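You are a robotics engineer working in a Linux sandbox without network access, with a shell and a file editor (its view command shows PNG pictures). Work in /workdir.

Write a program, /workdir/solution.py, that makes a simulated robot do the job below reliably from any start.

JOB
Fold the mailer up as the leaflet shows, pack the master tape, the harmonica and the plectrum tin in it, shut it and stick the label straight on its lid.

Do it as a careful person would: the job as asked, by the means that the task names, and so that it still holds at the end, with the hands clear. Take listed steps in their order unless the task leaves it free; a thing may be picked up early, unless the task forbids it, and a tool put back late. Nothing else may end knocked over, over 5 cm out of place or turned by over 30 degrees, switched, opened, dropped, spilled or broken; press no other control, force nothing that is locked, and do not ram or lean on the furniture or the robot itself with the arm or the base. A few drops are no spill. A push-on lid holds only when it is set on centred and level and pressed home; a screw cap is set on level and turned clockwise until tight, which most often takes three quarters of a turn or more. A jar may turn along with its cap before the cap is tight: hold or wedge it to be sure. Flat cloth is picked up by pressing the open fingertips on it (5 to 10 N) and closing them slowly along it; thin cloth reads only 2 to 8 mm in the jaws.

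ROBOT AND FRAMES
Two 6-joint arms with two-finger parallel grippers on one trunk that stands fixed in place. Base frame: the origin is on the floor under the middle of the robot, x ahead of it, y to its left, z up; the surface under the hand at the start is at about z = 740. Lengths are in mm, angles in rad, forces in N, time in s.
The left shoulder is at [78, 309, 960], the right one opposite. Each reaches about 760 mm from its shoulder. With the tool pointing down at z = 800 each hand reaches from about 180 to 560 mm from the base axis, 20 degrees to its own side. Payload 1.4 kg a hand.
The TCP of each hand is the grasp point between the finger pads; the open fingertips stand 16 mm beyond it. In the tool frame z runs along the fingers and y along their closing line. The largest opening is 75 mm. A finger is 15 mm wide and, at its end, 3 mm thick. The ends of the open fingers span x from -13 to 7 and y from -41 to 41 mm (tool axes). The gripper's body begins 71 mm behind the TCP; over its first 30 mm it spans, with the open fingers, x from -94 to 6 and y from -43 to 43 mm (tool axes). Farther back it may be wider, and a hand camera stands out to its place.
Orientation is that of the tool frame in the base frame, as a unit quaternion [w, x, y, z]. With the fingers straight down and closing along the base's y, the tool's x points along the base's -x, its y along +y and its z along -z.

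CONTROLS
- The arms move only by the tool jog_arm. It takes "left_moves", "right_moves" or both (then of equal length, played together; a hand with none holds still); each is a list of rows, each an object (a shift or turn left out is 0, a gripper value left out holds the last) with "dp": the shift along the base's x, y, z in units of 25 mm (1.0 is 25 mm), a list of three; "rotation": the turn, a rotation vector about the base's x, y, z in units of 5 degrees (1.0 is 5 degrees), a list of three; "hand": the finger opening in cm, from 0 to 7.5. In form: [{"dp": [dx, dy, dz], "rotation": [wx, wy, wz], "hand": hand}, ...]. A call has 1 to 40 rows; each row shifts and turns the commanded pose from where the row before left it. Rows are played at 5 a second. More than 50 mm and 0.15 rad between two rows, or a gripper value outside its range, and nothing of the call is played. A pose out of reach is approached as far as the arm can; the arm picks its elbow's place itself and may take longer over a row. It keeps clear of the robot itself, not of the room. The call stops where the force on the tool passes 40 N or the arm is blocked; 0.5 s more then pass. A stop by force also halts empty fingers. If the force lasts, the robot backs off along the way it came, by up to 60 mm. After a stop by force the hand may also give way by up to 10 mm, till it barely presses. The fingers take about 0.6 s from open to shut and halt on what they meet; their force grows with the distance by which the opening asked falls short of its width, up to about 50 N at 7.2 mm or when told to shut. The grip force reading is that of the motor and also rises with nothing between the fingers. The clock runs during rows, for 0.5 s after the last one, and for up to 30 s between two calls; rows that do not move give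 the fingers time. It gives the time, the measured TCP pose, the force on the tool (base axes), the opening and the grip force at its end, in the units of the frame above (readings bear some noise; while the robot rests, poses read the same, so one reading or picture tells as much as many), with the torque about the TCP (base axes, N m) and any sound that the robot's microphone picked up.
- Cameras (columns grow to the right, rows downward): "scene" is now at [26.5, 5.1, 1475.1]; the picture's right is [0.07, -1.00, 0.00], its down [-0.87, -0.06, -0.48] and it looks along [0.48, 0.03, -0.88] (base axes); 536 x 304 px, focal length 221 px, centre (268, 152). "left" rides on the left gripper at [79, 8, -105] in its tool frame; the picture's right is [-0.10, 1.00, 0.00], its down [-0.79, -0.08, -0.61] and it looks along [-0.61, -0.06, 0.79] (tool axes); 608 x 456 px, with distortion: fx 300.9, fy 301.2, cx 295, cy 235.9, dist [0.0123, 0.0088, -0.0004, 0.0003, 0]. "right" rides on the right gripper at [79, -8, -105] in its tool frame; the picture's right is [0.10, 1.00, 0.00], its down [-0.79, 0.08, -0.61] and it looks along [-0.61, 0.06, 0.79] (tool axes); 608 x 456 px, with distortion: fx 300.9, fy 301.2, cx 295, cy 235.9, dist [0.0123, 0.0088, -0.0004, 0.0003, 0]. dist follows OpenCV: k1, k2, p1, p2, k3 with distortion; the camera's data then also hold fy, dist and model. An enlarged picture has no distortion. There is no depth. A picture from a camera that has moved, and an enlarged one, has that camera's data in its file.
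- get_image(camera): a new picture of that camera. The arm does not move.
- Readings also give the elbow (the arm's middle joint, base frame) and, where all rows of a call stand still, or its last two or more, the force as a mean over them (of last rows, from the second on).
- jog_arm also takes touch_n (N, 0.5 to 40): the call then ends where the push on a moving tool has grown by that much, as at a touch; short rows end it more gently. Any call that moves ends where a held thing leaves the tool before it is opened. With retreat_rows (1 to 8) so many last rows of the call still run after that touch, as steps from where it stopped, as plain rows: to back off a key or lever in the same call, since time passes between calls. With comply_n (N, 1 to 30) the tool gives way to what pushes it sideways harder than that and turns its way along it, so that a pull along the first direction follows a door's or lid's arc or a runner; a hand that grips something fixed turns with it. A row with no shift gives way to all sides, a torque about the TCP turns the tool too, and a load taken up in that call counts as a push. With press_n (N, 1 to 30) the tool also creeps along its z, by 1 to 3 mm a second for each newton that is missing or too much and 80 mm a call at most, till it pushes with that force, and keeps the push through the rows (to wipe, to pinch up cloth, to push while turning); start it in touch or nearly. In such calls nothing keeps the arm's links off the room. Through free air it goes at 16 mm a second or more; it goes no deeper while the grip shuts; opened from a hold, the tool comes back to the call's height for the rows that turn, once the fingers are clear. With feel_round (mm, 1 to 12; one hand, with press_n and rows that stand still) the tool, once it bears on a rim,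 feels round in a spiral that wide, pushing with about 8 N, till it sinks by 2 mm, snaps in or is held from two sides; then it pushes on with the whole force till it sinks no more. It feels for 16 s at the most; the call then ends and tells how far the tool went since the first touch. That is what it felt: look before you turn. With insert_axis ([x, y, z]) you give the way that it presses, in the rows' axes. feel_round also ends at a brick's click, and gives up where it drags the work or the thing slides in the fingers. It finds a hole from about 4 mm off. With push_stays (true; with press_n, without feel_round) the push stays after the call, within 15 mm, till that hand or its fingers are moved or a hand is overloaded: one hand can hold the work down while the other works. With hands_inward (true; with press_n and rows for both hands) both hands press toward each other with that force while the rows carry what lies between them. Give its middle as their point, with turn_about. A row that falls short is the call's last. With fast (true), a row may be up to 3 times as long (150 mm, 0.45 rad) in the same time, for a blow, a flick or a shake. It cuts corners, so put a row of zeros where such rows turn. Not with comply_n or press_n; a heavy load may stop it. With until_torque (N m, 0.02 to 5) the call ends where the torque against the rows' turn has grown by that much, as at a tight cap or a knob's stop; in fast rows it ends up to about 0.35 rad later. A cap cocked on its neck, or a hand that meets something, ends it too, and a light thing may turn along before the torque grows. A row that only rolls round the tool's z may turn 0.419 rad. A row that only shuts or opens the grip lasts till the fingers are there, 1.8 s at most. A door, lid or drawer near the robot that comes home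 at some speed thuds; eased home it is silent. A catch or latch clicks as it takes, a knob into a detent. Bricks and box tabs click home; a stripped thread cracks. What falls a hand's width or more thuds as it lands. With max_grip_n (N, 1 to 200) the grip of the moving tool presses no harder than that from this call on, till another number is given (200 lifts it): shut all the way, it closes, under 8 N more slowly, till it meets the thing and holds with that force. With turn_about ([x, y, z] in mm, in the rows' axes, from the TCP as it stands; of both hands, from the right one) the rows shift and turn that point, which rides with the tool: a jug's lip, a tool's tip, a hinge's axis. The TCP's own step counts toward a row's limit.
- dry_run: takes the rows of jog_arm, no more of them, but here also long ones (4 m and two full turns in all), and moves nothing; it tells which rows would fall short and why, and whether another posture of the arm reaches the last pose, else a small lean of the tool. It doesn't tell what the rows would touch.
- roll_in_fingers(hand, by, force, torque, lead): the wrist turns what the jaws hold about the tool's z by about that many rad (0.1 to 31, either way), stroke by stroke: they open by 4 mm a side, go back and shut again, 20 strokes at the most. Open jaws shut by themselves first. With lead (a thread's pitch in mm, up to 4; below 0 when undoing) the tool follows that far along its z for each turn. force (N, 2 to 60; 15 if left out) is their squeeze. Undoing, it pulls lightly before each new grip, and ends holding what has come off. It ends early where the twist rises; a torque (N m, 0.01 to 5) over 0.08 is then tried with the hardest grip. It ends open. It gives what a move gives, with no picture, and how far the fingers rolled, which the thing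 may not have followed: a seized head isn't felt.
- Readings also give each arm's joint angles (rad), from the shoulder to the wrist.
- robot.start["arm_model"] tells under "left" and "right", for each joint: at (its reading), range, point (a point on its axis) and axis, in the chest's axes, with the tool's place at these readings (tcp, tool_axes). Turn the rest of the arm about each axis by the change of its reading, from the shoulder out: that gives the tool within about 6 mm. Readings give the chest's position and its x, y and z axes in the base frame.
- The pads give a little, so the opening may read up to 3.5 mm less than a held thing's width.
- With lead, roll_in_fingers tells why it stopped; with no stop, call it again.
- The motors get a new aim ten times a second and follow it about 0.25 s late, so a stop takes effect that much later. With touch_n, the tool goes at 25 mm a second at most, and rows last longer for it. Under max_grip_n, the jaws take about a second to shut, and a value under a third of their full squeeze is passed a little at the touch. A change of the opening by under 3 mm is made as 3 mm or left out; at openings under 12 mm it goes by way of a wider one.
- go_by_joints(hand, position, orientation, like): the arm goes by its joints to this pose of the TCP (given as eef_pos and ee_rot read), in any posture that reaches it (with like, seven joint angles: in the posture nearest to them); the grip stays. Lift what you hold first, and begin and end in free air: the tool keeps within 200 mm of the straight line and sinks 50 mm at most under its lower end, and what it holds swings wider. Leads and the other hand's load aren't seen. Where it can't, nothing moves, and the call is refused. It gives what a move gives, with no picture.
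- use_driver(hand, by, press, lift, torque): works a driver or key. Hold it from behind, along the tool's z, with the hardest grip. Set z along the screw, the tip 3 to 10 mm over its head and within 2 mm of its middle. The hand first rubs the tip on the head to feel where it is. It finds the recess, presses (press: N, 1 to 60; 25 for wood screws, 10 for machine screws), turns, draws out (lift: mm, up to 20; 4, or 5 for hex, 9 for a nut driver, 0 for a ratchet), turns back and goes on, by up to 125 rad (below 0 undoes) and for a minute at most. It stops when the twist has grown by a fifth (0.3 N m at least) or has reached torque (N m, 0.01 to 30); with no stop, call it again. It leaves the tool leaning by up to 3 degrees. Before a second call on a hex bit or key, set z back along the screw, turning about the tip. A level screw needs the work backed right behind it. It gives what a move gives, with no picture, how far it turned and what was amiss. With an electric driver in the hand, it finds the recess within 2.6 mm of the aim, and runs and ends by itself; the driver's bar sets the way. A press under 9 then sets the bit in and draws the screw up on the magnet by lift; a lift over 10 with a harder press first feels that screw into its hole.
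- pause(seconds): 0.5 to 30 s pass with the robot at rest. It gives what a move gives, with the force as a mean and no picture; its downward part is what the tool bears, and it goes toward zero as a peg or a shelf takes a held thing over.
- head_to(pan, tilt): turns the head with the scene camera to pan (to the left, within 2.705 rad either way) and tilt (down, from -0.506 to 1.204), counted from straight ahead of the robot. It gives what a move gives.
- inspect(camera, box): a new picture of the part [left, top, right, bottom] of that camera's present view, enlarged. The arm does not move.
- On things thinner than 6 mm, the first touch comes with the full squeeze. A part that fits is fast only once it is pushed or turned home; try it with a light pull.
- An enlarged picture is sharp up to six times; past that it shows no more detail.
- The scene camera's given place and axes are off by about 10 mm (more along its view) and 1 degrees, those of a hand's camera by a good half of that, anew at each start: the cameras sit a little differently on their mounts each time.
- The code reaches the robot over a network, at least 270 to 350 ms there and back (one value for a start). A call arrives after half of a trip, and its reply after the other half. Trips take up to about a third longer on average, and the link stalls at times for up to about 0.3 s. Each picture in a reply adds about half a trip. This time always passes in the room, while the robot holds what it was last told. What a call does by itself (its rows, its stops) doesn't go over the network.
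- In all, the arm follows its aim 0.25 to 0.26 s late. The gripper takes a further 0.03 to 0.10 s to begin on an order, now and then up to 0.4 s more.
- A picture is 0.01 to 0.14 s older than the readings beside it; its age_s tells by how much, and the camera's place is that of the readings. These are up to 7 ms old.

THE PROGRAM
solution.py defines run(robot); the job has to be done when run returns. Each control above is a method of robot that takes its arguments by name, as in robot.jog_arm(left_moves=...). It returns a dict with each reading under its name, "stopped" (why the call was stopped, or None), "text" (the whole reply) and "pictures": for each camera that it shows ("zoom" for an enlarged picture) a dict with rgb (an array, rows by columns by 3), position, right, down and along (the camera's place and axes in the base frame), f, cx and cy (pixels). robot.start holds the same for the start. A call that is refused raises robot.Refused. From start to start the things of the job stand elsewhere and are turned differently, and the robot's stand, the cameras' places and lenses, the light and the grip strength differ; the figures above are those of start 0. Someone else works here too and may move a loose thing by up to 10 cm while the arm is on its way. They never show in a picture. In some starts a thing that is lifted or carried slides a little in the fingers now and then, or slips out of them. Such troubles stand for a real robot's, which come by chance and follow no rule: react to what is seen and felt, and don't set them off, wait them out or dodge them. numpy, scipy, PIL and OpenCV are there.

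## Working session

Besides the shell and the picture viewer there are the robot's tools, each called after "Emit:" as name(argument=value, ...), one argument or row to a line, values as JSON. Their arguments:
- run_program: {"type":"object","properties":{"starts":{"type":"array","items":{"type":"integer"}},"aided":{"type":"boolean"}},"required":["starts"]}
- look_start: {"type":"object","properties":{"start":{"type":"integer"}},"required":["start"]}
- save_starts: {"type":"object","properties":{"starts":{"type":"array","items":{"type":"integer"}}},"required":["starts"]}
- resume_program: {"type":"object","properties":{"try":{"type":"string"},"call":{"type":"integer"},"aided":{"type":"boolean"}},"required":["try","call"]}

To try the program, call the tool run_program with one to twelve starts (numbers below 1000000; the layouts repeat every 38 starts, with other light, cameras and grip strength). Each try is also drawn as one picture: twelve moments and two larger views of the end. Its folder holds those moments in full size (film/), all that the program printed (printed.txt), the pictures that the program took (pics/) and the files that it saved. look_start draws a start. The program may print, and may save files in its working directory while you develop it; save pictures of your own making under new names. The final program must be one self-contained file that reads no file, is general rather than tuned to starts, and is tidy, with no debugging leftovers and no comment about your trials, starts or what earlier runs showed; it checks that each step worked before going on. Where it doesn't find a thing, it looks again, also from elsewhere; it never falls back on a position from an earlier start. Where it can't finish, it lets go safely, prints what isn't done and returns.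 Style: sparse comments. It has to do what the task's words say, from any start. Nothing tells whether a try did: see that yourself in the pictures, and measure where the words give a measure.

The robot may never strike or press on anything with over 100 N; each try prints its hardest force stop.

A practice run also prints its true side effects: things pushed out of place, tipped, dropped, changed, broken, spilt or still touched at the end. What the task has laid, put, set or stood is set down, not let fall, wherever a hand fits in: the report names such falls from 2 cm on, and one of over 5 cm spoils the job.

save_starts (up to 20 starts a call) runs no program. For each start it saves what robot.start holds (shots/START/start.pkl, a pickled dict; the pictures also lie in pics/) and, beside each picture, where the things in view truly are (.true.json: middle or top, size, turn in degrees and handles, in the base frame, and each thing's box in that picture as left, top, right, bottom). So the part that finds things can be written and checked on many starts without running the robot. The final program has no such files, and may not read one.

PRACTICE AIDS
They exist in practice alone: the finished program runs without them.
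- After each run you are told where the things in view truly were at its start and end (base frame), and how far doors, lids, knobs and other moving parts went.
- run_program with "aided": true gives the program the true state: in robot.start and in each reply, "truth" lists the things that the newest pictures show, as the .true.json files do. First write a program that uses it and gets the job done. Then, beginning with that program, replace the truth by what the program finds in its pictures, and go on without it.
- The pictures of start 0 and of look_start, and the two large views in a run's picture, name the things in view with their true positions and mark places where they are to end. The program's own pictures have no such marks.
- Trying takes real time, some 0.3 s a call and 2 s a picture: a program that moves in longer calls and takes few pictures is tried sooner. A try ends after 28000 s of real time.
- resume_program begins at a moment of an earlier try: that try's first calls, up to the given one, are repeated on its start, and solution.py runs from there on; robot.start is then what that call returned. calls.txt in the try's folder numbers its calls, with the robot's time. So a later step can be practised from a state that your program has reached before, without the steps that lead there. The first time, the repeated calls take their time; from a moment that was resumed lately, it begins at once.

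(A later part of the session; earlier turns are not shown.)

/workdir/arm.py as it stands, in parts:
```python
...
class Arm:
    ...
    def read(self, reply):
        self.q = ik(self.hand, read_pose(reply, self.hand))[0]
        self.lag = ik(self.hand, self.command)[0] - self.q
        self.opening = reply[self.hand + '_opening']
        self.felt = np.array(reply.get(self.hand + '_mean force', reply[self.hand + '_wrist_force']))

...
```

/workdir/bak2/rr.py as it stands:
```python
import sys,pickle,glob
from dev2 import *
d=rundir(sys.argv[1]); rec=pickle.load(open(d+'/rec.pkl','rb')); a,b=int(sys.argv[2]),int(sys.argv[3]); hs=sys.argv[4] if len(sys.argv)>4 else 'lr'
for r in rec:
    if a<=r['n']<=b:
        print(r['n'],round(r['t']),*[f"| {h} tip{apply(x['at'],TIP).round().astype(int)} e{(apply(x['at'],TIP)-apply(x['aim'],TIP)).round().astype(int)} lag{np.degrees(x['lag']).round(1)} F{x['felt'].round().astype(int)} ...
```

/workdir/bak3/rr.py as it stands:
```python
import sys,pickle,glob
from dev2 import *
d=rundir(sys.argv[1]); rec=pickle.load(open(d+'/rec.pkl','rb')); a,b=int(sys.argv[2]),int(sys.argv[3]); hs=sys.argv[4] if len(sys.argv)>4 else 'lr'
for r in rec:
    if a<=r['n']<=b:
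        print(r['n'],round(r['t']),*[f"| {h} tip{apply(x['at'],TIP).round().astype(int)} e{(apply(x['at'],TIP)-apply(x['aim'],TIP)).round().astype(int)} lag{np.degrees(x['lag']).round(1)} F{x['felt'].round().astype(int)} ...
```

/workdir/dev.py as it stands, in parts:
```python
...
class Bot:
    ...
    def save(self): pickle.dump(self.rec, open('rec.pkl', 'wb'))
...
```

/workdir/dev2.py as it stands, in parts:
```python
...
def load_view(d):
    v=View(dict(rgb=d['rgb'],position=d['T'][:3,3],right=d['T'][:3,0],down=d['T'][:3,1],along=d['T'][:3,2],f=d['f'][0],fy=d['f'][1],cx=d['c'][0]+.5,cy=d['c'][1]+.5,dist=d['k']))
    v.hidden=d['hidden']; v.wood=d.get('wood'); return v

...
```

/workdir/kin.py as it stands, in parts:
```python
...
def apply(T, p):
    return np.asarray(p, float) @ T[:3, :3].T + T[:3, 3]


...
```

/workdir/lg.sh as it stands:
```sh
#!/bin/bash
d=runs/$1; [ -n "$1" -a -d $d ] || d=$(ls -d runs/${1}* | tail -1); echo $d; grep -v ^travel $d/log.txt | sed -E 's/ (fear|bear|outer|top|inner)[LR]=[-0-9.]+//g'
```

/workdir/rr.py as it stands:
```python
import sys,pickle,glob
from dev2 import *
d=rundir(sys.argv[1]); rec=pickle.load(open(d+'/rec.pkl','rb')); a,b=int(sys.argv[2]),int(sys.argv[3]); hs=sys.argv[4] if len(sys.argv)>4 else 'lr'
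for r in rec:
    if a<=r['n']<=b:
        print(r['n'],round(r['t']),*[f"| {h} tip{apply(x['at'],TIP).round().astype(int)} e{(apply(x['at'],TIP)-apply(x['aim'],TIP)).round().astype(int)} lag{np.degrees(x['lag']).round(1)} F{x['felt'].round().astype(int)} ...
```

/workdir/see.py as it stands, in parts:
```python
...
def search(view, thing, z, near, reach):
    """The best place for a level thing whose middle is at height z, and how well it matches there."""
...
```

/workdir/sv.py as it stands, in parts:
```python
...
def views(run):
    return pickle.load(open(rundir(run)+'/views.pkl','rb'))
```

```bash
cd /workdir; for d in runs/080*; do python3 - "$d" <<'E'
import sys,re
L=open(sys.argv[1]+'/log.txt').read().split('\n')
out=[];sec=None;nl=0
for l in L:
    if l.startswith('== '):
        if nl: out.append(f'P{nl}'); nl=0
        sec=l[3:]; 
        if sec=='left': out.append('||')
    if sec in('right','left'):
        k=l.split()[0] if l.split() else ''
        if k=='latch': nl+=1; continue
        g=lambda n:(lambda x:f'{float(x.group(1)):.0f}' if x else '-')(re.search(n+r'=([-\d.]+)',l))
        S='R' if sec=='right' else 'L'
        if k=='straight': out.append('s'+g('back'))
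        if k in('squeezed','again'):
            if nl: out.append(f'P{nl}'); nl=0
            out.append(f"{k[0]}[o{float(l.split()[1]):.0f} {g('back')}/{g('front')} t{g('top'+S)} i{g('inner'+S)}]")
        if k=='FAILED': out.append('FAIL')
print(sys.argv[1][14:],' '.join(out[:22]))
E
done; for s in 14 4; do echo; ./lg.sh 080_start$s | sed -n '/== right/,$p' | grep -v -E '^locate|^place|^passing' | head -28 | cut -c1-210; done
```

```text
14 s92 s82 FAIL FAIL FAIL FAIL FAIL
22 s92 s81 s[o8 82/88 t62 i118] a[o8 82/88 t57 i122] P7 || s[o21 -/- t94 i70] a[o12 -/- t72 i103] P14
36 s92 s82 s[o9 82/88 t67 i113] a[o8 82/88 t62 i118] P7 || s[o21 -/- t96 i67] a[o9 -/- t76 i104] P1
38 s92 s83 s[o9 83/89 t68 i112] a[o8 83/88 t74 i106] P1 || s[o20 -/- t92 i72] a[o9 -/- t70 i110] P2
4 s92 s82 FAIL FAIL FAIL FAIL FAIL
49 s92 s83 s[o8 83/88 t73 i107] a[o8 83/89 t74 i106] P1 || s[o19 -/- t94 i70] a[o8 -/- t70 i110] P1
50 s92 s82 s[o8 82/89 t68 i112] a[o8 82/89 t62 i118] P5 || s[o20 -/- t95 i68] a[o10 -/- t69 i110] P1
59 s92 s82 s[o8 82/89 t67 i113] a[o8 82/89 t62 i118] P7 || s[o19 -/- t92 i72] a[o9 -/- t70 i110] P1
63 s92 s84 s[o8 84/88 t73 i107] a[o8 84/88 t74 i107] P1 || s[o19 -/- t92 i72] a[o8 -/- t70 i110] P1
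66 s92 s82 s[o8 82/88 t66 i114] a[o8 82/88 t60 i119] P11 || s[o19 -/- t89 i76] a[o11 -/- t70 i107] P10
68 s92 s83 s[o9 83/88 t74 i106] a[o9 83/89 t74 i106] P1 || s[o19 -/- t95 i68] a[o9 -/- t70 i110] P1
9 s92 s83 s[o8 82/89 t69 i112] a[o8 82/89 t69 i111] P2 || s[o19 -/- t95 i68] a[o8 -/- t69 i111] P1

== right
pinch 2.4 @408,24,0,174 back=66.3 front=86.9 lid=-0.2
   truth [392.0, 154.0, 741.0] -83.0 @392,154,0,-83 front=84.2 wingL=0.3 lid=-0.2 tuck=-1.1
front pinch 2.6 @388,154,1,-82 back=69.5 front=88.5 wingL=0.3 lid=-0.2
ear @387,154,1,-82 back=69.5 front=88.4
ear @387,154,0,-82 back=51.4 front=88.4 lid=-0.2
straight @387,154,3,-82 back=92.4 front=91.0 lid=-0.4
straight @387,154,1,-82 back=82.5 front=88.6 lid=-0.5
under -3.42 1.25 2.38 @387,155,1,-82 back=82.3 front=88.7
sweep (90, 121, -14, 54, 25, 1) @387,155,1,-82 back=82.1 front=88.7
rolled 11.4 @387,155,0,-82 back=82.8 front=88.7
STOPPED 201 stopped in row 1 (left hand): the force on the tool passed its limit at 40 N (the readings are from after the stop); the commanded pose is now the measured one
FAILED stopped in row 1 (left hand): the force on the tool passed its limit at 40 N (the readings are from after the stop); the commanded pose is now the measured one ['right_wall:126', 'right_work:113', 'make_
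FAILED the mailer could not be made out ['locate:144'] @313,-117,64,-62 back=78.8 front=82.2
FAILED the mailer could not be made out ['locate:144'] @313,-117,64,-62 back=78.8 front=82.2
FAILED the mailer could not be made out ['locate:144'] @313,-117,64,-62 back=78.8 front=82.2
FAILED the mailer could not be made out ['locate:144'] @313,-117,64,-62 back=78.8 front=82.2
GAVE UP

== right
pinch 2.4 @423,32,0,-174 back=65.6 front=86.1
   truth [435.0, 120.0, 741.0] -91.0 @435,120,0,-91 front=79.3 wingL=0.2
front pinch 2.6 @429,120,0,-90 back=68.3 front=88.9 lid=-0.2
ear @429,120,1,-91 back=68.3 front=89.1
ear @429,120,0,-91 back=51.0 front=89.2 lid=-0.2
straight @429,120,1,-91 back=92.4 front=89.6 lid=-0.3
straight @429,120,1,-91 back=81.6 front=89.3 lid=-0.4
under -3.35 1.02 3.93 @429,121,1,-90 back=81.3 front=89.4
sweep (90, 121, -14, 54, 25, 1) @429,121,1,-90 back=81.2 front=89.4
rolled 14.8 @429,121,0,-90 back=82.3 front=89.3
STOPPED 201 stopped in row 1 (left hand): the force on the tool passed its limit at 40 N (the readings are from after the stop); the commanded pose is now the measured one
FAILED stopped in row 1 (left hand): the force on the tool passed its limit at 40 N (the readings are from after the stop); the commanded pose is now the measured one ['right_wall:126', 'right_work:113', 'make_
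FAILED the mailer could not be made out ['locate:144'] @225,-396,161,-81 back=81.3 front=81.4 lid=-0.5 tuck=-1.0
  TEXT 224 heard: thud
FAILED the mailer could not be made out ['locate:144'] @253,-393,-739,-75 
FAILED the mailer could not be made out ['locate:144'] @253,-393,-739,-75 
FAILED the mailer could not be made out ['locate:144'] @253,-393,-739,-75 
GAVE UP
```

```bash
cd /workdir && cat see.py; for s in 38 49 36 22 59 66; do echo "## $s"; ./lg.sh 080_start$s | grep -B6 -m1 FAILED | cut -c1-200; done
```

```text
from geo import *
from collections import namedtuple

Thing = namedtuple('Thing', 'name size inside ring')
GROUND = dict(other=1, purple=0, wood=0, dark=.3, brown=.3, maroon=.3)
TAPE = Thing('master tape', (80, 58, 16), dict(red=1, maroon=.8, white=.4, grey=.4, brown=.3), dict(GROUND, maroon=.7))
TIN = Thing('plectrum tin', (60, 46, 16), dict(green=1, yellow=1, teal=.7, white=.1, grey=.1), GROUND)
HARMONICA = Thing('harmonica', (100, 27, 18), dict(white=1, grey=1, yellow=.8, brown=.8, dark=.3), dict(GROUND, dark=.7))
LABEL = Thing('label', (64, 90, 0), dict(white=1, grey=-.2), dict(white=1, teal=.3))
TRAY = Thing('tray', (138, 298, 8), dict(purple=1, red=.5, green=.5, white=.2, grey=.2, yellow=.3, brown=.2), dict(purple=1, maroon=1))


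def corners(thing):
    x, y, z = np.array(thing.size) / 2
    return block((-x, x), (-y, y), (-z, z))


def search(view, thing, z, near, reach):
    """The best place for a level thing whose middle is at height z, and how well it matches there."""
    step, half = min(thing.size[:2]) / 16, np.array(thing.size[:2]) / 2
    n = int(np.linalg.norm(half) / step) + 8
    points = grid(np.subtract(near[:2], reach + n * step), np.add(near[:2], reach + n * step), step, z + thing.size[2] / 2)
    uv = view.project(points)
    inside, ring = ((view.sample(view.weighed(**w), uv) * view.inside(uv)).astype('f4') for w in (dict(thing.inside, other=-.5), thing.ring))
    cells = grid((-n, -n), (n + 1, n + 1), 1, 0) * step
    best = (-9,)
    for yaw in range(0, 180, 6):
        out = (np.abs(cells @ rz(np.radians(yaw)))[..., :2] - half).max(-1) / step
        a, b = ((mask / mask.sum()).astype('f4') for mask in (out < 0, (out > 3) & (out < 6)))
        _, value, _, (i, j) = cv2.minMaxLoc(cv2.matchTemplate(inside, a, cv2.TM_CCORR) - cv2.matchTemplate(ring, b, cv2.TM_CCORR))
        best = max(best, (value, *points[j + n, i + n, :2], yaw))
    return level(*best[1:], z), best[0]


def fit_block(view, thing, state, sigma, reaches=(12, 8, 5, 3, 3)):
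    """Fit the outline of a block to its colours; returns its pose and the share of the outline that agrees."""
    image = np.sign(view.weighed(**dict(thing.inside, other=-1)))
    sigma, box = np.array(sigma, float), corners(thing)
    x = np.zeros(len(sigma))
    for reach in reaches:
        T = state(x * sigma)
        scale = view.f[0] / apply(inv(view.T), T[:3, 3])[2]
        hull = box[cv2.convexHull(view.project(apply(T, box)).astype('f4'), returnPoints=False)[:, 0]]
        pairs = [(p + (q - p) * t, unit(q - p)) for p, q in zip(hull, np.roll(hull, -1, 0)) if np.any(p != q)
                 for t in np.linspace(.12, .88, int(np.linalg.norm(q - p) / 4))]
        points, ways = np.array(pairs).transpose(1, 0, 2)
        uv = view.project(apply(T, points))
        d = view.project(apply(T, points + ways)) - uv
        n = d[:, ::-1] * (1, -1) / np.linalg.norm(d, axis=1, keepdims=True)
        line = uv[:, None] + np.linspace(-reach, reach, 21)[:, None] * scale * n[:, None]
        profile = view.sample(image, line) * view.inside(line)
        ok = (profile != 0).mean(1) > .9
        if ok.sum() < 8:
            return T, 0
        seen = uv + profile.mean(1, keepdims=True) * reach * scale * n

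        def errors(y):
            return np.sum((view.project(apply(state(y * sigma), points)) - seen) * n, 1)[ok] / scale
        x = least_squares(lambda y: np.r_[errors(y), y], x, loss='soft_l1', f_scale=reach / 4).x
    return state(x * sigma), np.sum(np.abs(errors(x)) < 2) / max(ok.sum(), .6 * len(ok))


def spot(view, thing, z, near, reach):
    """Where the thing is, and whether its colours and its outline agree well enough with the picture."""
    T, match = search(view, thing, z, near, reach)
    T, share = fit_block(view, thing, lambda x: T @ level(*x, 0), (15, 15, 15))
    log('spot', thing.name, T[:3, 3], yaw_of(T), match, share)
    return T, match + share / 2 > .65
## 38
spot harmonica [ 479.8 -412.2  752. ] 104.85 0.85 0.6
find [[470.0, -424.0, 753.0], -79.0]
reach harmonica 25
spot harmonica [ 479.5 -416.5  752. ] 102.75 0.88 0.99
item [4.3 2.1] [470.0, -424.0, 753.0]
STOPPED 289 stopped in row 5 (right hand): the held thing left the tool; the commanded pose is now the measured one
FAILED stopped in row 5 (right hand): the held thing left the tool; the commanded pose is now the measured one ['pack_thing:155', 'pick:92', 'move:64', 'play:33', 'play:98'] @418,-62,0,-99
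## 49
inside plectrum tin [-15.1  -8.2  42. ] 152.2 -0.01
spot plectrum tin [ 525.6 -450.6  752. ] 84.33 0.88 0.83
find [[523.0, -463.0, 752.0], -94.0]
reach plectrum tin 25
spot plectrum tin [ 525.1 -457.3  752. ] 86.66 0.17 0.83
item [6.7 2.3] [523.0, -463.0, 752.0]
FAILED the plectrum tin is no longer where it was ['pack_thing:155', 'pick:84'] @400,-21,0,-93
## 36
inside plectrum tin [-17.9  -8.4  42. ] 146.57 -0.0
spot plectrum tin [ 537.2 -326.2  752. ] 97.01 0.84 0.95
find [[537.0, -325.0, 752.0], -82.0]
reach plectrum tin 16.04
spot plectrum tin [ 516.4 -318.2  752. ] 54.0 0.0 0
item [22.2 43. ] [537.0, -325.0, 752.0]
FAILED the plectrum tin is no longer where it was ['pack_thing:155', 'pick:84'] @416,-72,0,-92 back=89.2 lid=-0.5 tuck=-0.9
## 22
spot master tape [ 716.3 -346.4  752. ] 119.33 0.72 1.0
find [[716.0, -337.0, 752.0], 120.0]
reach master tape -100.89
tray [-80.   0.] 25
spot master tape [ 506.3 -476.4  752. ] 174.0 0.0 0
item [183.8  54.7] [643.0, -346.0, 752.0]
FAILED the master tape is no longer where it was ['pack_thing:155', 'pick:84'] @411,-30,0,-96 back=89.0 lid=-0.4
## 59
inside harmonica [11.4 -9.3 25. ] 91.1 0.44
spot harmonica [ 454.6 -357.4  752. ] 77.93 0.81 0.61
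find [[455.0, -352.0, 753.0], 76.0]
reach harmonica 25
spot harmonica [ 455.9 -356.1  752. ] 75.01 0.84 0.91
item [1.8 2.9] [455.0, -352.0, 753.0]
FAILED the harmonica is not in the hand ['pack_thing:155', 'pick:90', 'check_grip:99'] @417,-67,0,-90 back=89.2 front=89.3
## 66
reach master tape -13.37
tray [80.  0.] 25
spot master tape [ 350.3 -237.1  752. ] 24.68 0.67 1.0
item [10.5  1.4] [366.0, -237.0, 752.0]
grip 57.4
STOPPED 317 stopped in row 5 (right hand): the held thing left the tool; the commanded pose is now the measured one
FAILED stopped in row 5 (right hand): the held thing left the tool; the commanded pose is now the measured one ['pack_thing:156', 'put_in:112', 'go:28', 'travel:160', 'move:64', 'play:33', 'play:98'] 
```

```bash
cd /workdir && sed -n 110,150p model.py; cat > w5.py <<'E'
import pickle,sys
from dev2 import *
from PIL import Image
from see import *
ims=[]
for s in (38,49,36,22):
    V=pickle.load(open(f'runs/080_start{s}/views.pkl','rb'))
    hs=[v for v in V if v['cam']=='right']
    d=hs[-1]
    for d in hs[::-1]:
        if apply(d['arms'][1][0],TIP)[2]<850: break
    v=load_view(d); print(s,d['n'],v.wood,v.T[:3,3],v.rgb.mean((0,1)))
    im=v.rgb.copy(); im[v.hidden>0]=im[v.hidden>0]//2+np.array([0,0,90],np.uint8)
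    ims.append(cv2.resize(im,(608,456)))
Image.fromarray(np.vstack([np.hstack(ims[:2]),np.hstack(ims[2:])])).save('view/a.png')
E
timeout 200 python3 w5.py
```

```text
        return np.median(self.tint[y, x][(r > g) & (g > b) & (r < 1.5 * g) & (r > 1.1 * b) & (r > 50) & (self.hidden[y, x] == 0)], 0)

    @cached_property
    def colours(self):
        tint = self.tint - self.wood
        nearest = np.argmin([np.sum((tint[..., :2] - t) ** 2 * (1, 2.5), -1) for t in TINTS.values()], 0)
        return np.select([(tint[..., 2] < -1.05) & (nearest < 2), (tint[..., 2] > -.42) & (nearest == 1)], [len(TINTS), len(TINTS) + 1], nearest)

    def weighed(self, other=0., **weights):
        """A picture of weights, by the colour of each pixel; zero where an arm is in the way."""
        return np.array([weights.get(name, other) for name in (*TINTS, 'dark', 'white')], 'f4')[self.colours] * (self.hidden == 0)

    def project(self, points, T=None):
        c = apply(inv(self.T if T is None else T), points)
        xy = c[..., :2] / np.maximum(c[..., 2:], 10)
        r2 = np.minimum(np.sum(xy ** 2, -1, keepdims=True), 4)
        k1, k2, p1, p2 = self.k[:4]
        skew = 2 * xy * (xy @ (p2, p1))[..., None] + r2 * (p2, p1)
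        return (xy * (1 + k1 * r2 + k2 * r2 ** 2) + skew) * self.f + self.c

    def rays(self, pixels):
        xy = (np.asarray(pixels, float) - self.c) / self.f
        r2 = np.sum(xy ** 2, -1, keepdims=True)
        xy = xy / (1 + self.k[0] * r2 + self.k[1] * r2 ** 2)
        return np.concatenate([xy, np.ones_like(r2)], -1) @ self.T[:3, :3].T

    def on_level(self, pixels, z):
        d = self.rays(pixels)
        return self.T[:3, 3] + d * ((z - self.T[2, 3]) / d[..., 2:])

    def sample(self, image, pixels, order=1):
        return map_coordinates(image, [pixels[..., 1], pixels[..., 0]], order=order, mode='nearest')

    def inside(self, pixels, margin=2):
        return np.all((pixels > margin) & (pixels < np.array(self.size) - 1 - margin), -1)


def silhouette(view, box, angles, T=None):
    mask = np.zeros(view.size[::-1], np.uint8)
    for name, P in panel_poses(angles).items():
        outline = np.array([(x, y, 0) for x, y in PANELS[name][3]])
38 385 [0.3 0.1 4.8] [ 484.  -223.3  858.9] [69.8 60.2 57.9]
49 344 [0.4 0.  4.9] [ 522.2 -276.3  864.1] [75.8 61.9 60.2]
36 384 [0.4 0.1 5. ] [ 507.3 -162.3  859.3] [87.5 74.9 69.2]
22 346 [0.4 0.1 4.8] [ 538.5 -195.3  866.3] [69.8 57.5 50.9]
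```

View /workdir/view/a.png

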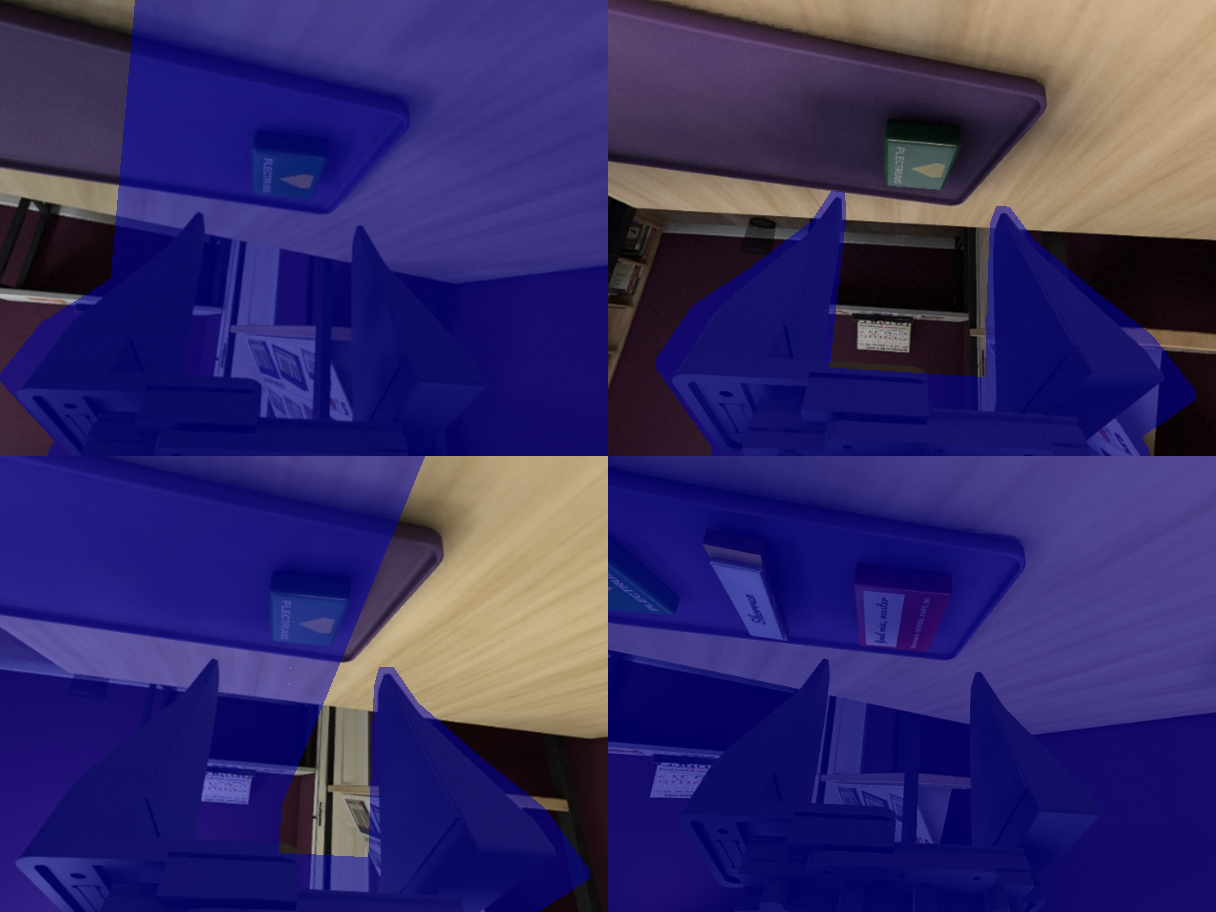

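```bash
cd /workdir && sed -n 146,216p model.py; for s in 38 59 66; do echo "## $s"; ./lg.sh 080_start$s | sed -n '/== tape/,/== tin/p' | grep -E '^(==|item|grip|STOP|FAIL|down|  TEXT|inside|find)' | cut -c1-170 | tail -22; done
```

```text
def silhouette(view, box, angles, T=None):
    mask = np.zeros(view.size[::-1], np.uint8)
    for name, P in panel_poses(angles).items():
        outline = np.array([(x, y, 0) for x, y in PANELS[name][3]])
        uv = view.project(apply(box @ P, outline), T)
        cv2.fillPoly(mask, [np.round(uv * 8).astype(np.int32)], 1, shift=3)
    return mask


def find_edges(view, box, angles, reach, T=None, names=None):
    """Points of the model's outline, and where the teal ends beside each of them in the picture."""
    mask = silhouette(view, box, angles, T)
    found = {}
    steps = np.arange(-reach - 3, reach + 3.1, .5)
    for name, P in panel_poses(angles).items():
        if names and name not in names:
            continue
        s = SAMPLES[name]
        uv = view.project(apply(box @ P, s[:, :3]), T)
        d = view.project(apply(box @ P, s[:, :3] + s[:, 3:]), T) - uv
        n = d[:, ::-1] * (1, -1) / (np.linalg.norm(d, axis=1, keepdims=True) + 1e-9)
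        a, b = (view.sample(mask, uv + k * n, 0).astype(int) for k in (2.5, -2.5))
        n = n * (b - a)[:, None]
        ok = (a != b) & view.inside(uv) & (view.sample(mask, uv + 6 * n, 0) == 0) & (view.sample(view.hidden, uv, 0) == 0)
        if not ok.any():
            continue
        line = uv[ok, None] + steps[:, None] * n[ok, None]
        chroma, teal = view.sample(view.chroma, line), view.sample(view.teal.astype('f4'), line) > .5
        fall = (chroma[:, 4:-8] - chroma[:, 8:-4])
        good = teal[:, :-12] & ~teal[:, 12:] & view.inside(line[:, 12:]) & view.inside(line[:, :-12])
        good &= view.sample(view.hidden, line[:, 12:], 0) == 0
        i = np.argmax(fall * good / (1 + (steps[6:-6] / reach) ** 2), 1).clip(1, fall.shape[1] - 2)
        j = np.arange(len(i))
        lo, mid, hi = fall[j, i - 1], fall[j, i], fall[j, i + 1]
        shift = steps[6:-6][i] + .25 * np.clip((lo - hi) / np.minimum(lo - 2 * mid + hi, -1e-3), -2, 2)
        keep = good[j, i] & (mid > 3)
        found[name] = (s[ok][keep, :3], n[ok][keep], (uv[ok] + shift[:, None] * n[ok])[keep], ok.sum())
    return found


def edge_errors(view, box, angles, edges, T=None):
    poses = panel_poses(angles)
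    out = [np.sum((view.project(apply(box @ poses[name], p), T) - uv) * n, 1) for name, (p, n, uv, _) in edges.items()]
    return np.concatenate(out + [np.zeros(0)])


def fit(views, state, sigma, reaches=(16, 10, 6, 4, 3, 3), names=None):
    """Robust fit of parameters x; state(x) gives the box pose, its angles and the camera poses."""
    sigma = np.asarray(sigma, float)
    x = np.zeros(len(sigma))
    for reach in reaches:
        box, angles, cams = state(x * sigma)
        edges = [find_edges(v, box, angles, reach, T, names) for v, T in zip(views, cams)]

        def errors(y):
            box, angles, cams = state(y * sigma)
            return np.concatenate([edge_errors(v, box, angles, e, T) for v, e, T in zip(views, edges, cams)])
        for _ in range(3):
            e = errors(x)
            J = np.column_stack([(errors(x + .01 * d) - e) * 100 for d in np.eye(len(x))])
            w = .1 / (1 + (e / (reach / 3)) ** 2) ** 2 * (3 / reach) ** 2
            H = J.T @ (J * w[:, None]) + np.eye(len(x))
            x = x - np.linalg.solve(H, J.T @ (w * e) + x)
    e = errors(x)
    total = sum(v[3] for d in edges for v in d.values())
    return x * sigma, np.linalg.inv(H) * np.outer(sigma, sigma), int(np.sum(np.abs(e) < 1.5)), total


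def nudge(x):
    return pose(x[:3], turn(np.radians(x[3:6])))
## 38
grip 57.3
down 0 0.13 57.3 [[412.0, -62.0, 751.0], -8.0, 0, [743.0, 760.0]]
down -4 2.96 57.3 [[413.0, -62.0, 751.0], -8.0, 0, [743.0, 759.0]]
down -8 6.51 57.3 [[417.0, -59.0, 751.0], -8.0, 0, [743.0, 759.0]]
inside master tape [-2.4  1.8  8. ] -88.99 0.48
== harmonica
find [None, None]
inside harmonica [-11.3 -22.9  25. ] 97.01 0.34
find [[470.0, -424.0, 753.0], -79.0]
item [4.3 2.1] [470.0, -424.0, 753.0]
STOPPED 289 stopped in row 5 (right hand): the held thing left the tool; the commanded pose is now the measured one
FAILED stopped in row 5 (right hand): the held thing left the tool; the commanded pose is now the measured one ['pack_thing:155', 'pick:92', 'move:64', 'play:33', 'play:9
find [None, None]
inside harmonica [-13.2  -7.8  25. ] 96.9 0.35
find [[465.0, -424.0, 753.0], -77.0]
item [5.5 1.7] [465.0, -424.0, 753.0]
grip 26.7
down 0 -1.71 26.7 [[417.0, -67.0, 772.0], 82.0, 14, [760.0, 784.0]]
down -4 1.8 26.7 [[417.0, -67.0, 772.0], 82.0, 14, [759.0, 784.0]]
down -8 5.63 26.7 [[417.0, -67.0, 771.0], 82.0, 14, [759.0, 783.0]]
inside harmonica [ 4.   4.4 25. ] -179.09 0.73
== tin
## 59
item [5.2 0.3] [550.0, -368.0, 752.0]
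grip 57.5
down 0 -0.35 57.5 [[415.0, -70.0, 752.0], -180.0, 0, [744.0, 760.0]]
down -4 2.32 57.5 [[415.0, -69.0, 751.0], -180.0, 0, [743.0, 759.0]]
down -8 5.96 57.5 [[416.0, -69.0, 751.0], -180.0, 0, [743.0, 759.0]]
inside master tape [1.4 5.8 8. ] -94.9 0.51
== harmonica
find [None, None]
inside harmonica [11.4 -9.3 25. ] 91.1 0.44
find [[455.0, -352.0, 753.0], 76.0]
item [1.8 2.9] [455.0, -352.0, 753.0]
FAILED the harmonica is not in the hand ['pack_thing:155', 'pick:90', 'check_grip:99'] @417,-67,0,-90 back=89.2 front=89.3
find [None, None]
inside harmonica [ 9.7 -9.4 25. ] 90.84 0.4
find [[523.0, -355.0, 753.0], 76.0]
item [2. 2.] [523.0, -355.0, 753.0]
grip 26.7
down 0 -0.95 26.7 [[417.0, -73.0, 771.0], 90.0, 15, [759.0, 784.0]]
down -4 2.34 26.7 [[417.0, -73.0, 771.0], 90.0, 15, [759.0, 784.0]]
down -8 5.94 26.7 [[420.0, -70.0, 771.0], 90.0, 15, [759.0, 783.0]]
inside harmonica [ 1.   5.6 25. ] -178.86 0.79
== tin
## 66
STOPPED 337 stopped in row 1 (right hand): the held thing left the tool; the commanded pose is now the measured one
FAILED stopped in row 1 (right hand): the held thing left the tool; the commanded pose is now the measured one ['pack_thing:156', 'put_in:112', 'go:28', 'travel:160', 'mo
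find [None, None]
inside master tape [ 28.  -29.4   8. ] -147.81 -0.47
find [[403.0, -234.0, 757.0], -168.0]
item [1.1 2.1] [403.0, -234.0, 757.0]
grip 57.4
down 0 -0.36 57.4 [[416.0, 4.0, 755.0], 178.0, 6, [743.0, 768.0]]
down -4 3.28 57.4 [[416.0, 4.0, 755.0], 178.0, 6, [743.0, 768.0]]
down -8 6.9 57.4 [[417.0, 4.0, 755.0], 178.0, 6, [743.0, 768.0]]
inside master tape [1.3 5.8 8. ] -93.86 0.48
== harmonica
find [None, None]
inside harmonica [13.2 -7.4 25. ] 92.14 0.44
find [[402.0, -326.0, 753.0], -162.0]
item [2.2 1.8] [402.0, -326.0, 753.0]
grip 26.6
down 0 -1.04 26.6 [[417.0, 1.0, 771.0], -92.0, 15, [759.0, 783.0]]
down -4 2.39 26.6 [[417.0, 1.0, 771.0], -92.0, 15, [759.0, 783.0]]
down -8 6.32 26.6 [[418.0, 2.0, 771.0], -92.0, 15, [759.0, 783.0]]
inside harmonica [ 2.7  4.  25. ] -177.77 0.78
== tin
```

```bash
cd /workdir && python3 rr.py 080_start14 198 206 | cut -c1-250; python3 rr.py 080_start4 199 203 | cut -c1-250; python3 rr.py 080_start50 195 206 | cut -c1-250
```

```text
198 490 | l tip[319 181 784] e[-6  4 -3] lag[-0.1  3.   2.   5.5  5.6  0.2] F[ 0  0 13] p[  0   0 -16] | r tip[416 -64 768] e[ 2 -2  1] lag[ 0.6  1.1  0.1 -1.6 -4.7  1.5] F[-1 -4  2] p[-1  4  0]
199 494 | l tip[319 182 784] e[-7  4 -3] lag[-0.   3.1  2.   5.3  5.8  0.3] F[ 0 -1 13] p[  0   0 -16] | r tip[383  72 863] e[-3  2  0] lag[ 0.4 -1.4 -1.4  1.   0.6  0.7] F[ 0  0 -2] p[0 1 0]
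200 500 | l tip[319 182 784] e[-7  4 -3] lag[-0.1  3.1  1.9  5.4  5.7  0.2] F[ 0 -1 14] p[  0   0 -16] | r tip[385  80 771] e[0 3 8] lag[ 0.1  1.8 -0.2 -0.2  0.3 -0.6] F[-3 -4  3] p[0 0 0]
201 502 | l tip[322 181 786] e[0 0 0] lag[0. 0. 0. 0. 0. 0.] F[ 0 -1 15] p[0 0 0] | r tip[386  78 771] e[0 0 0] lag[0. 0. 0. 0. 0. 0.] F[-2 -4  2] p[0 0 0]
202 504 | l tip[320 180 786] e[-2 -1  0] lag[-0.1 -0.1 -0.  -0.4  0.1 -0. ] F[0 0 0] p[0 0 0] | r tip[386  78 771] e[0 0 0] lag[-0.  -0.1  0.2 -0.2 -0.1 -0.1] F[0 0 1] p[0 0 0]
203 505 | l tip[320 180 786] e[-2 -1  0] lag[-0.1 -0.1 -0.  -0.4  0.1 -0. ] F[0 0 0] p[0 0 0] | r tip[386  79 771] e[0 1 0] lag[-0.  -0.  -0.5  0.6 -0.  -0.2] F[-1 -1  0] p[0 0 0]
204 508 | l tip[314 217 849] e[-2  1 -3] lag[-0.6 -0.9 -1.4  1.2 -1.4 -1.4] F[ 0  0 -1] p[0 0 0] | r tip[387  80 771] e[0 1 0] lag[ 0.  -0.  -0.4  0.6  0.2 -0.1] F[-1 -1  0] p[0 0 0]
206 511 | l tip[292 260 938] e[ 2  0 -2] lag[-0.8 -0.7 -1.4  1.6 -1.2  0.4] F[ 0 -1 -1] p[0 0 0] | r tip[387  80 771] e[0 1 0] lag[ 0.  -0.  -0.3  0.5  0.2 -0.2] F[ 0 -1  0] p[0 0 0]
199 497 | l tip[368 152 784] e[-4  3 -4] lag[-0.3  3.2  2.4  2.4  6.5 -0.7] F[-1 -1 14] p[  0   0 -16] | r tip[413  36 866] e[1 3 3] lag[ 0.6 -1.5 -0.4  0.5  0.9  0.8] F[ 0 -1 -2] p[0 1 0]
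200 504 | l tip[368 152 783] e[-3  3 -4] lag[-0.3  3.2  2.4  2.4  6.5 -0.7] F[ 0  0 15] p[  0   0 -16] | r tip[416  42 773] e[ 4  3 10] lag[ 0.4  1.8  0.3 -0.5  0.5 -0.6] F[-4 -6  3] p[0 0 0]
201 505 | l tip[370 151 785] e[0 0 0] lag[0. 0. 0. 0. 0. 0.] F[-1  1 16] p[0 0 0] | r tip[416  40 773] e[0 0 0] lag[0. 0. 0. 0. 0. 0.] F[-3 -5  4] p[0 0 0]
202 507 | l tip[370 152 785] e[0 1 0] lag[ 0.1 -0.1 -0.2  0.  -0.  -0.1] F[-1  0  0] p[0 0 0] | r tip[417  40 773] e[0 0 0] lag[ 0.  -0.1  0.3 -0.4 -0.  -0.1] F[0 0 1] p[0 0 0]
203 509 | l tip[370 152 785] e[0 1 0] lag[ 0.1 -0.1 -0.2 -0.  -0.  -0.1] F[-1  0  0] p[0 0 0] | r tip[417  40 774] e[0 1 0] lag[-0.  -0.   0.2 -0.4  0.   0. ] F[-1  0  0] p[0 0 0]
195 465 | l tip[366  90 784] e[-5  4 -3] lag[-0.2  4.   2.5  4.9  6.  -0.2] F[ 0 -1 16] p[  0   0 -16] | r tip[440 -28 754] e[-4 -2  0] lag[ 0.5  5.9  1.6  3.4 -0.8 -0.2] F[-2 -4 16] p[  0   0 -18]
196 466 | l tip[366  90 784] e[-5  4 -3] lag[-0.2  4.   2.5  4.9  6.  -0.2] F[ 0  0 15] p[  0   0 -16] | r tip[441 -28 754] e[-3 -2  0] lag[ 0.4  5.9  1.6  2.3 -1.  -0.3] F[-1 -2 17] p[  0   0 -18]
198 470 | l tip[366  91 784] e[-4  5 -3] lag[-0.   4.   2.4  5.   6.  -0.2] F[ 1 -1 13] p[  0   0 -16] | r tip[442 -26 755] e[-2  1  1] lag[-0.9  3.4  2.6  4.  -2.5  0.2] F[ 0  3 13] p[  0   0 -18]
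199 472 | l tip[366  91 784] e[-4  5 -3] lag[-0.   4.   2.4  5.   6.  -0.2] F[ 0 -1 16] p[  0   0 -16] | r tip[443 -25 755] e[-1  2  1] lag[-0.8  3.1  1.1  3.3 -2.1 -0.1] F[-3  0 11] p[  0   0 -12]
200 474 | l tip[361  93 779] e[-10   7  -8] lag[ 0.4 -1.5 -0.9 -1.  -1.6  0.3] F[ 1  1 -1] p[0 0 0] | r tip[442 -25 755] e[-2  2  1] lag[-0.8  3.2  1.1  3.2 -1.8  0.2] F[-3  0 10] p[  0   0 -12]
201 476 | l tip[370 124 826] e[ 0  1 -2] lag[-0.5 -1.4 -1.   0.7 -1.5 -0.6] F[ 0 -2 -2] p[0 0 0] | r tip[443 -25 755] e[-2  2  1] lag[-0.7  3.2  1.1  3.2 -1.8  0.2] F[-3  1 10] p[  0   0 -12]
203 479 | l tip[293 258 940] e[ 3 -2  0] lag[-1.4 -0.7  0.7  2.1 -1.4 -0.8] F[1 1 0] p[0 0 0] | r tip[443 -25 755] e[-1  2  1] lag[-0.7  3.2  1.1  3.3 -1.8  0.2] F[-3  0 10] p[  0   0 -12]
204 481 | l tip[292 258 939] e[ 2 -2 -1] lag[-1.1 -0.8  0.5  1.9 -1.2 -0.6] F[ 2 -1  2] p[0 0 0] | r tip[445 -26 757] e[1 1 2] lag[-0.3 -1.6  0.  -0.4 -0.5  0.5] F[ 0 -1 -1] p[0 0 0]
205 484 | l tip[292 258 939] e[ 2 -2 -1] lag[-1.1 -0.7  0.4  2.  -1.3 -0.8] F[2 1 0] p[0 0 0] | r tip[ 438 -153  756] e[1 2 0] lag[-0.6 -1.5  0.7 -0.4 -0.6 -0.6] F[2 1 0] p[0 0 0]
206 486 | l tip[292 258 939] e[ 2 -2 -1] lag[-1.  -0.8  0.5  1.9 -1.1 -0.6] F[1 1 0] p[0 0 0] | r tip[ 438 -154  755] e[1 2 1] lag[-0.5  3.7  2.1  4.7 -0.  -0.1] F[-5  1 16] p[  0   0 -13]
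```

```bash
cd /workdir && grep -v '^sight' runs/080_start66/log.txt | sed -n '/== tape/,/== harm/p' | cut -c1-190 | head -42; grep -B3 -A12 'did not stay' runs/080_start63/log.txt | sed -E 's/ (fear|bear|outer|top|inner)[LR]=[-0-9.]+//g' | cut -c1-220
```

```text
== tape
travel right (0, 0, 0, 1) 35 2 344 [65, 65]
spot tray [ 309.8 -319.1  748. ] 20.22 0.63 0.79
find [None, None]
inside master tape [ 35.7 -43.7   8. ] -177.91 -0.45
spot master tape [ 280.8 -237.1  752. ] 23.26 0.66 1.0
find [[296.0, -239.0, 752.0], -157.0]
reach master tape -13.37
tray [80.  0.] 25
travel right (0, 0, 9, 1) 35 16 336 [65, 32]
travel right (0, 0, 0, 1) 35 2 754 [30, 18]
spot master tape [ 350.3 -237.1  752. ] 24.68 0.67 1.0
item [10.5  1.4] [366.0, -237.0, 752.0]
grip 57.4
travel right (0, 21, 7, 1) 35 30 857 [27, 30]
STOPPED 317 stopped in row 5 (right hand): the held thing left the tool; the commanded pose is now the measured one
FAILED stopped in row 5 (right hand): the held thing left the tool; the commanded pose is now the measured one ['pack_thing:156', 'put_in:112', 'go:28', 'travel:160', 'move:64', 'play:33', '
travel left (0, 0, 0, 1) 35 2 7 [65, 65]
travel right (0, 0, 0, 1) 35 2 486 [65, 65]
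locate [400.4   5.5] -92.08 {} moved [ 0.3 -0.   0. ] sd [1.1 1.3 0.2] 1109 1244
   truth [417.0, 5.0, 741.0] -92.0 @417,5,0,-92 fearL=89.5 innerL=99.6 outerL=89.7 topL=79.7 fearR=89.5 outerR=89.7 topR=76.3
travel right (0, 0, 0, 1) 35 2 344 [65, 65]
spot tray [ 381.  -316.6  748. ] 22.17 0.67 0.82
find [None, None]
inside master tape [ 46.2 -32.5   8. ] 158.08 -0.45
spot master tape [ 387.8 -233.3  752. ] 10.44 0.65 0.97
find [[402.0, -233.0, 757.0], -167.0]
reach master tape 25
travel right (0, 0, 0, 1) 35 2 582 [65, 28]
spot master tape [ 388.6 -233.3  752. ] 12.42 0.6 0.78
item [0.8 2. ] [402.0, -233.0, 757.0]
grip 58.3
travel right (0, 28, 8, 1) 35 29 758 [27, 30]
STOPPED 337 stopped in row 1 (right hand): the held thing left the tool; the commanded pose is now the measured one
FAILED stopped in row 1 (right hand): the held thing left the tool; the commanded pose is now the measured one ['pack_thing:156', 'put_in:112', 'go:28', 'travel:160', 'move:64', 'play:33', '
travel left (0, 0, 0, 1) 35 2 5 [65, 65]
travel right (0, 0, 0, 1) 35 2 474 [35, 65]
locate [399.9   6.1] -92.19 {} moved [-0.5 -0.5 -0.1] sd [1.1 1.3 0.2] 1123 1279
   truth [417.0, 5.0, 741.0] -92.0 @417,5,0,-92 fearL=89.5 innerL=99.6 outerL=89.7 topL=79.7 fearR=89.5 outerR=89.7 topR=76.3
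travel right (0, 0, 0, 1) 35 2 344 [65, 65]
spot tray [ 381.1 -316.7  748. ] 22.09 0.67 0.82
find [None, None]
locate [381.2 -60.8] -87.96 {'lid': 6, 'tuck': 17, 'wingR': 96} moved [ 7.  -1.1 -0.2] sd [1.1 1.3 0.2 0.5 1.3 1.8] 1025 1235
locate [381.1 -61. ] -87.89 {'lid': 6, 'tuck': 60, 'wingR': 0} moved [ 7.1 -1.3 -0.1] sd [ 1.2  1.3  0.3  0.6 14.8 15. ] 903 1289
   truth [380.0, -63.0, 741.0] -88.0 @380,-63,0,-88 front=89.5 wingL=1.1 lid=0.9 wingR=100.8 tuck=19.8
FAILED a panel did not stay folded ['right_flaps:197', 'check_folds:91'] @380,-63,0,-88 front=89.5 wingL=1.1 lid=0.9 wingR=100.8 tuck=19.8
travel right (0, 0, 0, 1) 35 2 4 [65, 65]
travel left (0, 0, 0, 1) 35 2 6 [65, 65]
locate [381.6 -61. ] -87.94 {} moved [0.1 0.4 0. ] sd [1.1 1.3 0.2] 1036 1260
   truth [380.0, -63.0, 741.0] -88.0 @380,-63,0,-88 front=89.5 wingL=1.1 lid=0.9 wingR=100.8 tuck=19.8
travel left (0, 0, 0, 1) 35 2 0 [65, 65]
travel right (0, 0, 0, 1) 35 2 0 [65, 65]
locate [382.1 -60.9] -87.97 {'lid': 6} moved [ 0.   0.5 -0. ] sd [1.1 1.3 0.2 0.2] 1029 1244
   truth [380.0, -63.0, 741.0] -88.0 @380,-63,0,-88 front=89.5 wingL=1.1 lid=0.9 wingR=100.8 tuck=19.8
travel left (0, 0, 0, 1) 35 2 449 [65, 37]
locate [382.4 -61.2] -88.1 {} moved [ 0.3  0.2 -0.1] sd [1.2 1.2 0.2] 930 1278
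lid pinch 2.3 @382,-67,0,-89 back=90.2 wingL=2.3 lid=4.0 wingR=100.7 tuck=19.6
travel right (0, 0, 0, 1) 35 2 635 [65, 65]
```

```bash
cd /workdir && for s in 50 59 63 68 66 9; do echo "## $s"; ./lg.sh 080_start$s | sed -n '/== flaps/,/== label/p' | grep -E '^(tuck|wing|lid pinch|front pinch|top|@|   truth)' | sed -E 's/front=[-0-9.]+ ?//; s/   truth \[[^]]*\] [-0-9.]+/T/' | cut -c1-90 | paste -sd'|' | cut -c1-1300; done
```

```text
## 50
T @412,-36,0,-98 tuck=-0.9|lid pinch 2.2 @417,-38,0,-98 back=89.5 wingL=0.7 lid=1.4 tuck=-0.8|tuck @416,-38,0,-99 back=89.6 wingL=0.6 lid=2.5 tuck=109.1|tuck @417,-38,1,-99 back=89.8 wingL=0.6 lid=2.0 tuck=62.3|wing @417,-38,0,-98 wingL=0.3 lid=1.3 wingR=167.0 tuck=62.3|wing @417,-38,1,-98 back=90.0 wingL=0.4 lid=1.2 wingR=97.0 tuck=62.3|T @417,-38,0,-98 wingL=-1.1 lid=-1.0 wingR=96.9 tuck=62.1|front pinch 2.5 @414,-38,1,-99 back=89.9 wingR=96.8|wing @414,-38,1,-99 wingL=166.5 lid=-8.6 tuck=62.1|wing @414,-38,0,-99 back=89.0 wingL=96.9 lid=-8.6 wingR=96.8 tuck=62.1|T @414,-38,0,-99 lid=-1.3 wingR=96.8 tuck=62.1|top @414,-38,0,-99 back=89.2 lid=-1.3 wingR=96.8 tuck=62.0|@414,-38,0,-99 lid=91.3 wingR=96.8 tuck=88.3|@414,-38,0,-99 back=91.1 lid=91.3 wingR=96.8 tuck=88.3|T @414,-38,0,-99 lid=91.3 wingR=96.8
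## 59
T @417,-67,0,-90 lid=-0.5 tuck=-0.9|lid pinch 2.2 @420,-72,0,-90 back=89.6 wingL=1.6 lid=0.9 tuck=-0.9|tuck @423,-73,1,-91 back=89.8 wingL=1.5 lid=3.1 tuck=109.8|tuck @423,-73,1,-91 back=90.1 wingL=1.4 lid=2.1 tuck=62.8|wing @424,-73,1,-90 wingL=0.9 lid=1.4 wingR=167.4 tuck=62.8|wing @423,-73,1,-90 back=90.2 wingL=0.8 lid=1.3 wingR=97.5 tuck=62.8|T @423,-73,0,-90 lid=1.3 wingR=97.5 tuck=62.8|front pinch 2.4 @422,-73,1,-90 back=90.2 wingR=97.4|wing @421,-72,0,-90 wingL=164.8 lid=-8.0 tuck=62.7|wing @421,-72,0,-90 back=89.0 wingL=96.2 lid=-8.0 wingR=97.4 tuck=62.7|T @421,-72,0,-90 lid=-1.3 wingR=97.4 tuck=62.7|top @421,-72,0,-90 back=89.3 lid=-1.3 wingR=97.4 tuck=62.7|@421,-72,0,-90 lid=91.4 wingR=97.3 tuck=88.3|@421,-72,0,-90 back=91.1 lid=91.3 wingR=97.3 tuck=88.3|T @421,-72,0,-90 lid=91.3 wingR=97.3 tuck=88.3
## 63
T @381,-56,0,-88 wingL=0.4 lid=0.2 wingR=0.2 tuck=-0.9|lid pinch 2.3 @382,-60,0,-88 back=89.7 wingL=2.1 lid=1.5 tuck=-0.9|tuck @376,-65,1,-92 back=90.7 wingL=2.7 lid=3.0 wingR=0.2 tuck=39.3|tuck @373,-63,1,-89 back=90.4 wingL=1.9 lid=-0.2 wingR=0.2 tuck=19.8|wing @380,-63,1,-89 back=90.1 wingL=1.1 lid=1.2 wingR=172.0 tuck=19.8|wing @380,-63,1,-88 back=90.1 wingL=1.3 lid=0.9 wingR=100.8 tuck=19.8|T @380,-63,0,-88 wingL=1.1 lid=0.9 wingR=100.8 tuck=19.8|T @380,-63,0,-88 wingL=1.1 lid=0.9 wingR=100.8 tuck=19.8|T @380,-63,0,-88 wingL=1.1 lid=0.9 wingR=100.8 tuck=19.8|lid pinch 2.3 @382,-67,0,-89 back=90.2 wingL=2.3 lid=4.0 wingR=100.7 tuck=19.6|tuck @392,-66,2,-89 back=90.4 wingL=1.6 lid=4.9 wingR=100.7 tuck=107.8|tuck @387,-66,1,-88 back=90.6 wingL=1.6 lid=4.3 wingR=100.6 tuck=61.6|T @387,-66,0,-89 wingL=-0.8 lid=-0.3 wingR=100.6 tuck=61.4|front pinch 2.7 @384,-67,1,-90 back=90.5 wingR=100.5|wing @384,-66,0,-89 wingL=163.0 lid=-8.2 tuck=61.3|wing @383,-66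,1,-89 back=89.0 wingL=95.1 lid=-8.2 wingR=100.5 tuck=61.3|T @383,-66,0,-89 lid=-1.3 wingR=100.5 tuck=61.3|top @383,-66,0,-89 back=89.3 lid=-1.3 wingR=100.5 tuck=61.3|@383,-66,0,-89 lid=91.4 wingR=100.4 tuck=88.3|@383,-66,0,-89 back=91.1 lid=91.3 wingR=100.4 tuck=88.3|T @383,-66,0,-89 lid=91.3 wingR=100.4 tuck=88.3
## 68
T @391,-23,0,-92 wingL=0.2 wingR=0.2|lid pinch 2.3 @391,-24,0,-92 back=89.7 wingL=1.9 lid=1.1 tuck=-0.9|tuck @393,-29,0,-93 back=89.9 wingL=1.9 lid=3.2 wingR=0.2 tuck=102.9|tuck @390,-27,0,-92 back=90.2 wingL=1.4 lid=0.4 wingR=0.2 tuck=58.6|wing @392,-27,1,-90 wingL=0.6 wingR=172.0 tuck=58.6|wing @392,-26,1,-91 back=90.1 wingL=0.7 wingR=100.8 tuck=58.6|T @393,-26,0,-91 wingL=0.7 wingR=100.8 tuck=58.6|front pinch 2.6 @391,-26,1,-91 back=90.1 wingR=100.7|wing @391,-26,0,-91 wingL=161.8 lid=-8.0 tuck=58.5|wing @391,-26,1,-91 back=88.9 wingL=94.3 lid=-8.0 wingR=100.7 tuck=58.5|T @391,-26,0,-91 wingR=100.7 tuck=58.5|top @391,-25,0,-91 back=89.3 lid=-1.2 wingR=100.7 tuck=58.5|@391,-25,0,-91 lid=91.3 wingR=100.6 tuck=88.3|@391,-25,0,-91 back=91.1 lid=91.3 wingR=100.6 tuck=88.3|T @391,-25,0,-91 lid=91.3 wingR=100.6
## 66
T @417,6,0,-92|lid pinch 2.2 @419,4,0,-92 back=89.5 wingL=2.2 lid=0.9 tuck=-0.9|tuck @421,1,1,-93 back=89.7 wingL=1.8 lid=2.5 tuck=109.1|tuck @421,0,1,-92 back=89.7 wingL=1.7 lid=1.7 tuck=62.3|wing @422,0,2,-92 wingL=0.8 lid=1.3 wingR=169.8 tuck=62.3|wing @421,0,2,-92 back=89.9 wingL=0.7 lid=1.4 wingR=99.1 tuck=62.3|T @421,1,0,-92 wingR=99.0|front pinch 2.4 @420,0,1,-92 back=89.9 wingR=98.9|wing @420,1,0,-92 wingL=166.9 lid=-7.8 tuck=62.2|wing @419,0,0,-92 back=88.9 wingL=97.2 lid=-7.8 wingR=98.9 tuck=62.2|T @419,0,0,-92 wingL=97.2 wingR=98.9|top @419,1,0,-92 back=89.3 lid=-1.1 wingR=98.9 tuck=62.2|@419,1,0,-92 lid=91.3 wingR=98.9 tuck=88.3|@419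,1,0,-92 back=91.1 lid=91.3 wingR=98.9 tuck=88.3|T @419,1,0,-92 wingL=97.1
## 9
T @408,-78,0,-93 lid=-0.2 tuck=-1.0|lid pinch 2.3 @413,-84,0,-92 back=89.5 wingL=0.8 lid=1.0 tuck=-0.9|tuck @413,-82,1,-93 back=89.7 wingL=1.1 lid=2.3 tuck=108.5|tuck @412,-82,0,-92 back=89.7 wingL=1.0 lid=1.4 tuck=61.9|wing @411,-84,0,-93 wingL=0.8 lid=0.8 wingR=169.5 tuck=61.9|wing @411,-84,1,-92 back=90.2 wingL=0.8 lid=0.7 wingR=98.9 tuck=61.9|T @411,-84,0,-92 lid=0.6 wingR=98.8 tuck=61.9|front pinch 2.5 @408,-84,1,-93 back=90.2 wingR=98.8|wing @408,-85,0,-93 wingL=168.4 lid=-8.2 tuck=61.8|wing @407,-85,0,-93 back=89.0 wingL=98.1 lid=-8.2 wingR=98.8 tuck=61.8|T @407,-85,0,-93 lid=-1.3 wingR=98.8 tuck=61.8|top @407,-85,0,-93 back=89.3 lid=-1.1 wingR=98.8 tuck=61.7|@407,-84,0,-93 lid=91.4 wingR=98.7 tuck=88.3|@407,-84,0,-93 back=91.1 lid=91.3 wingR=98.7 tuck=88.3|T @407,-84,0,-93 lid=91.3 wingR=98.7 tuck=88.3
```

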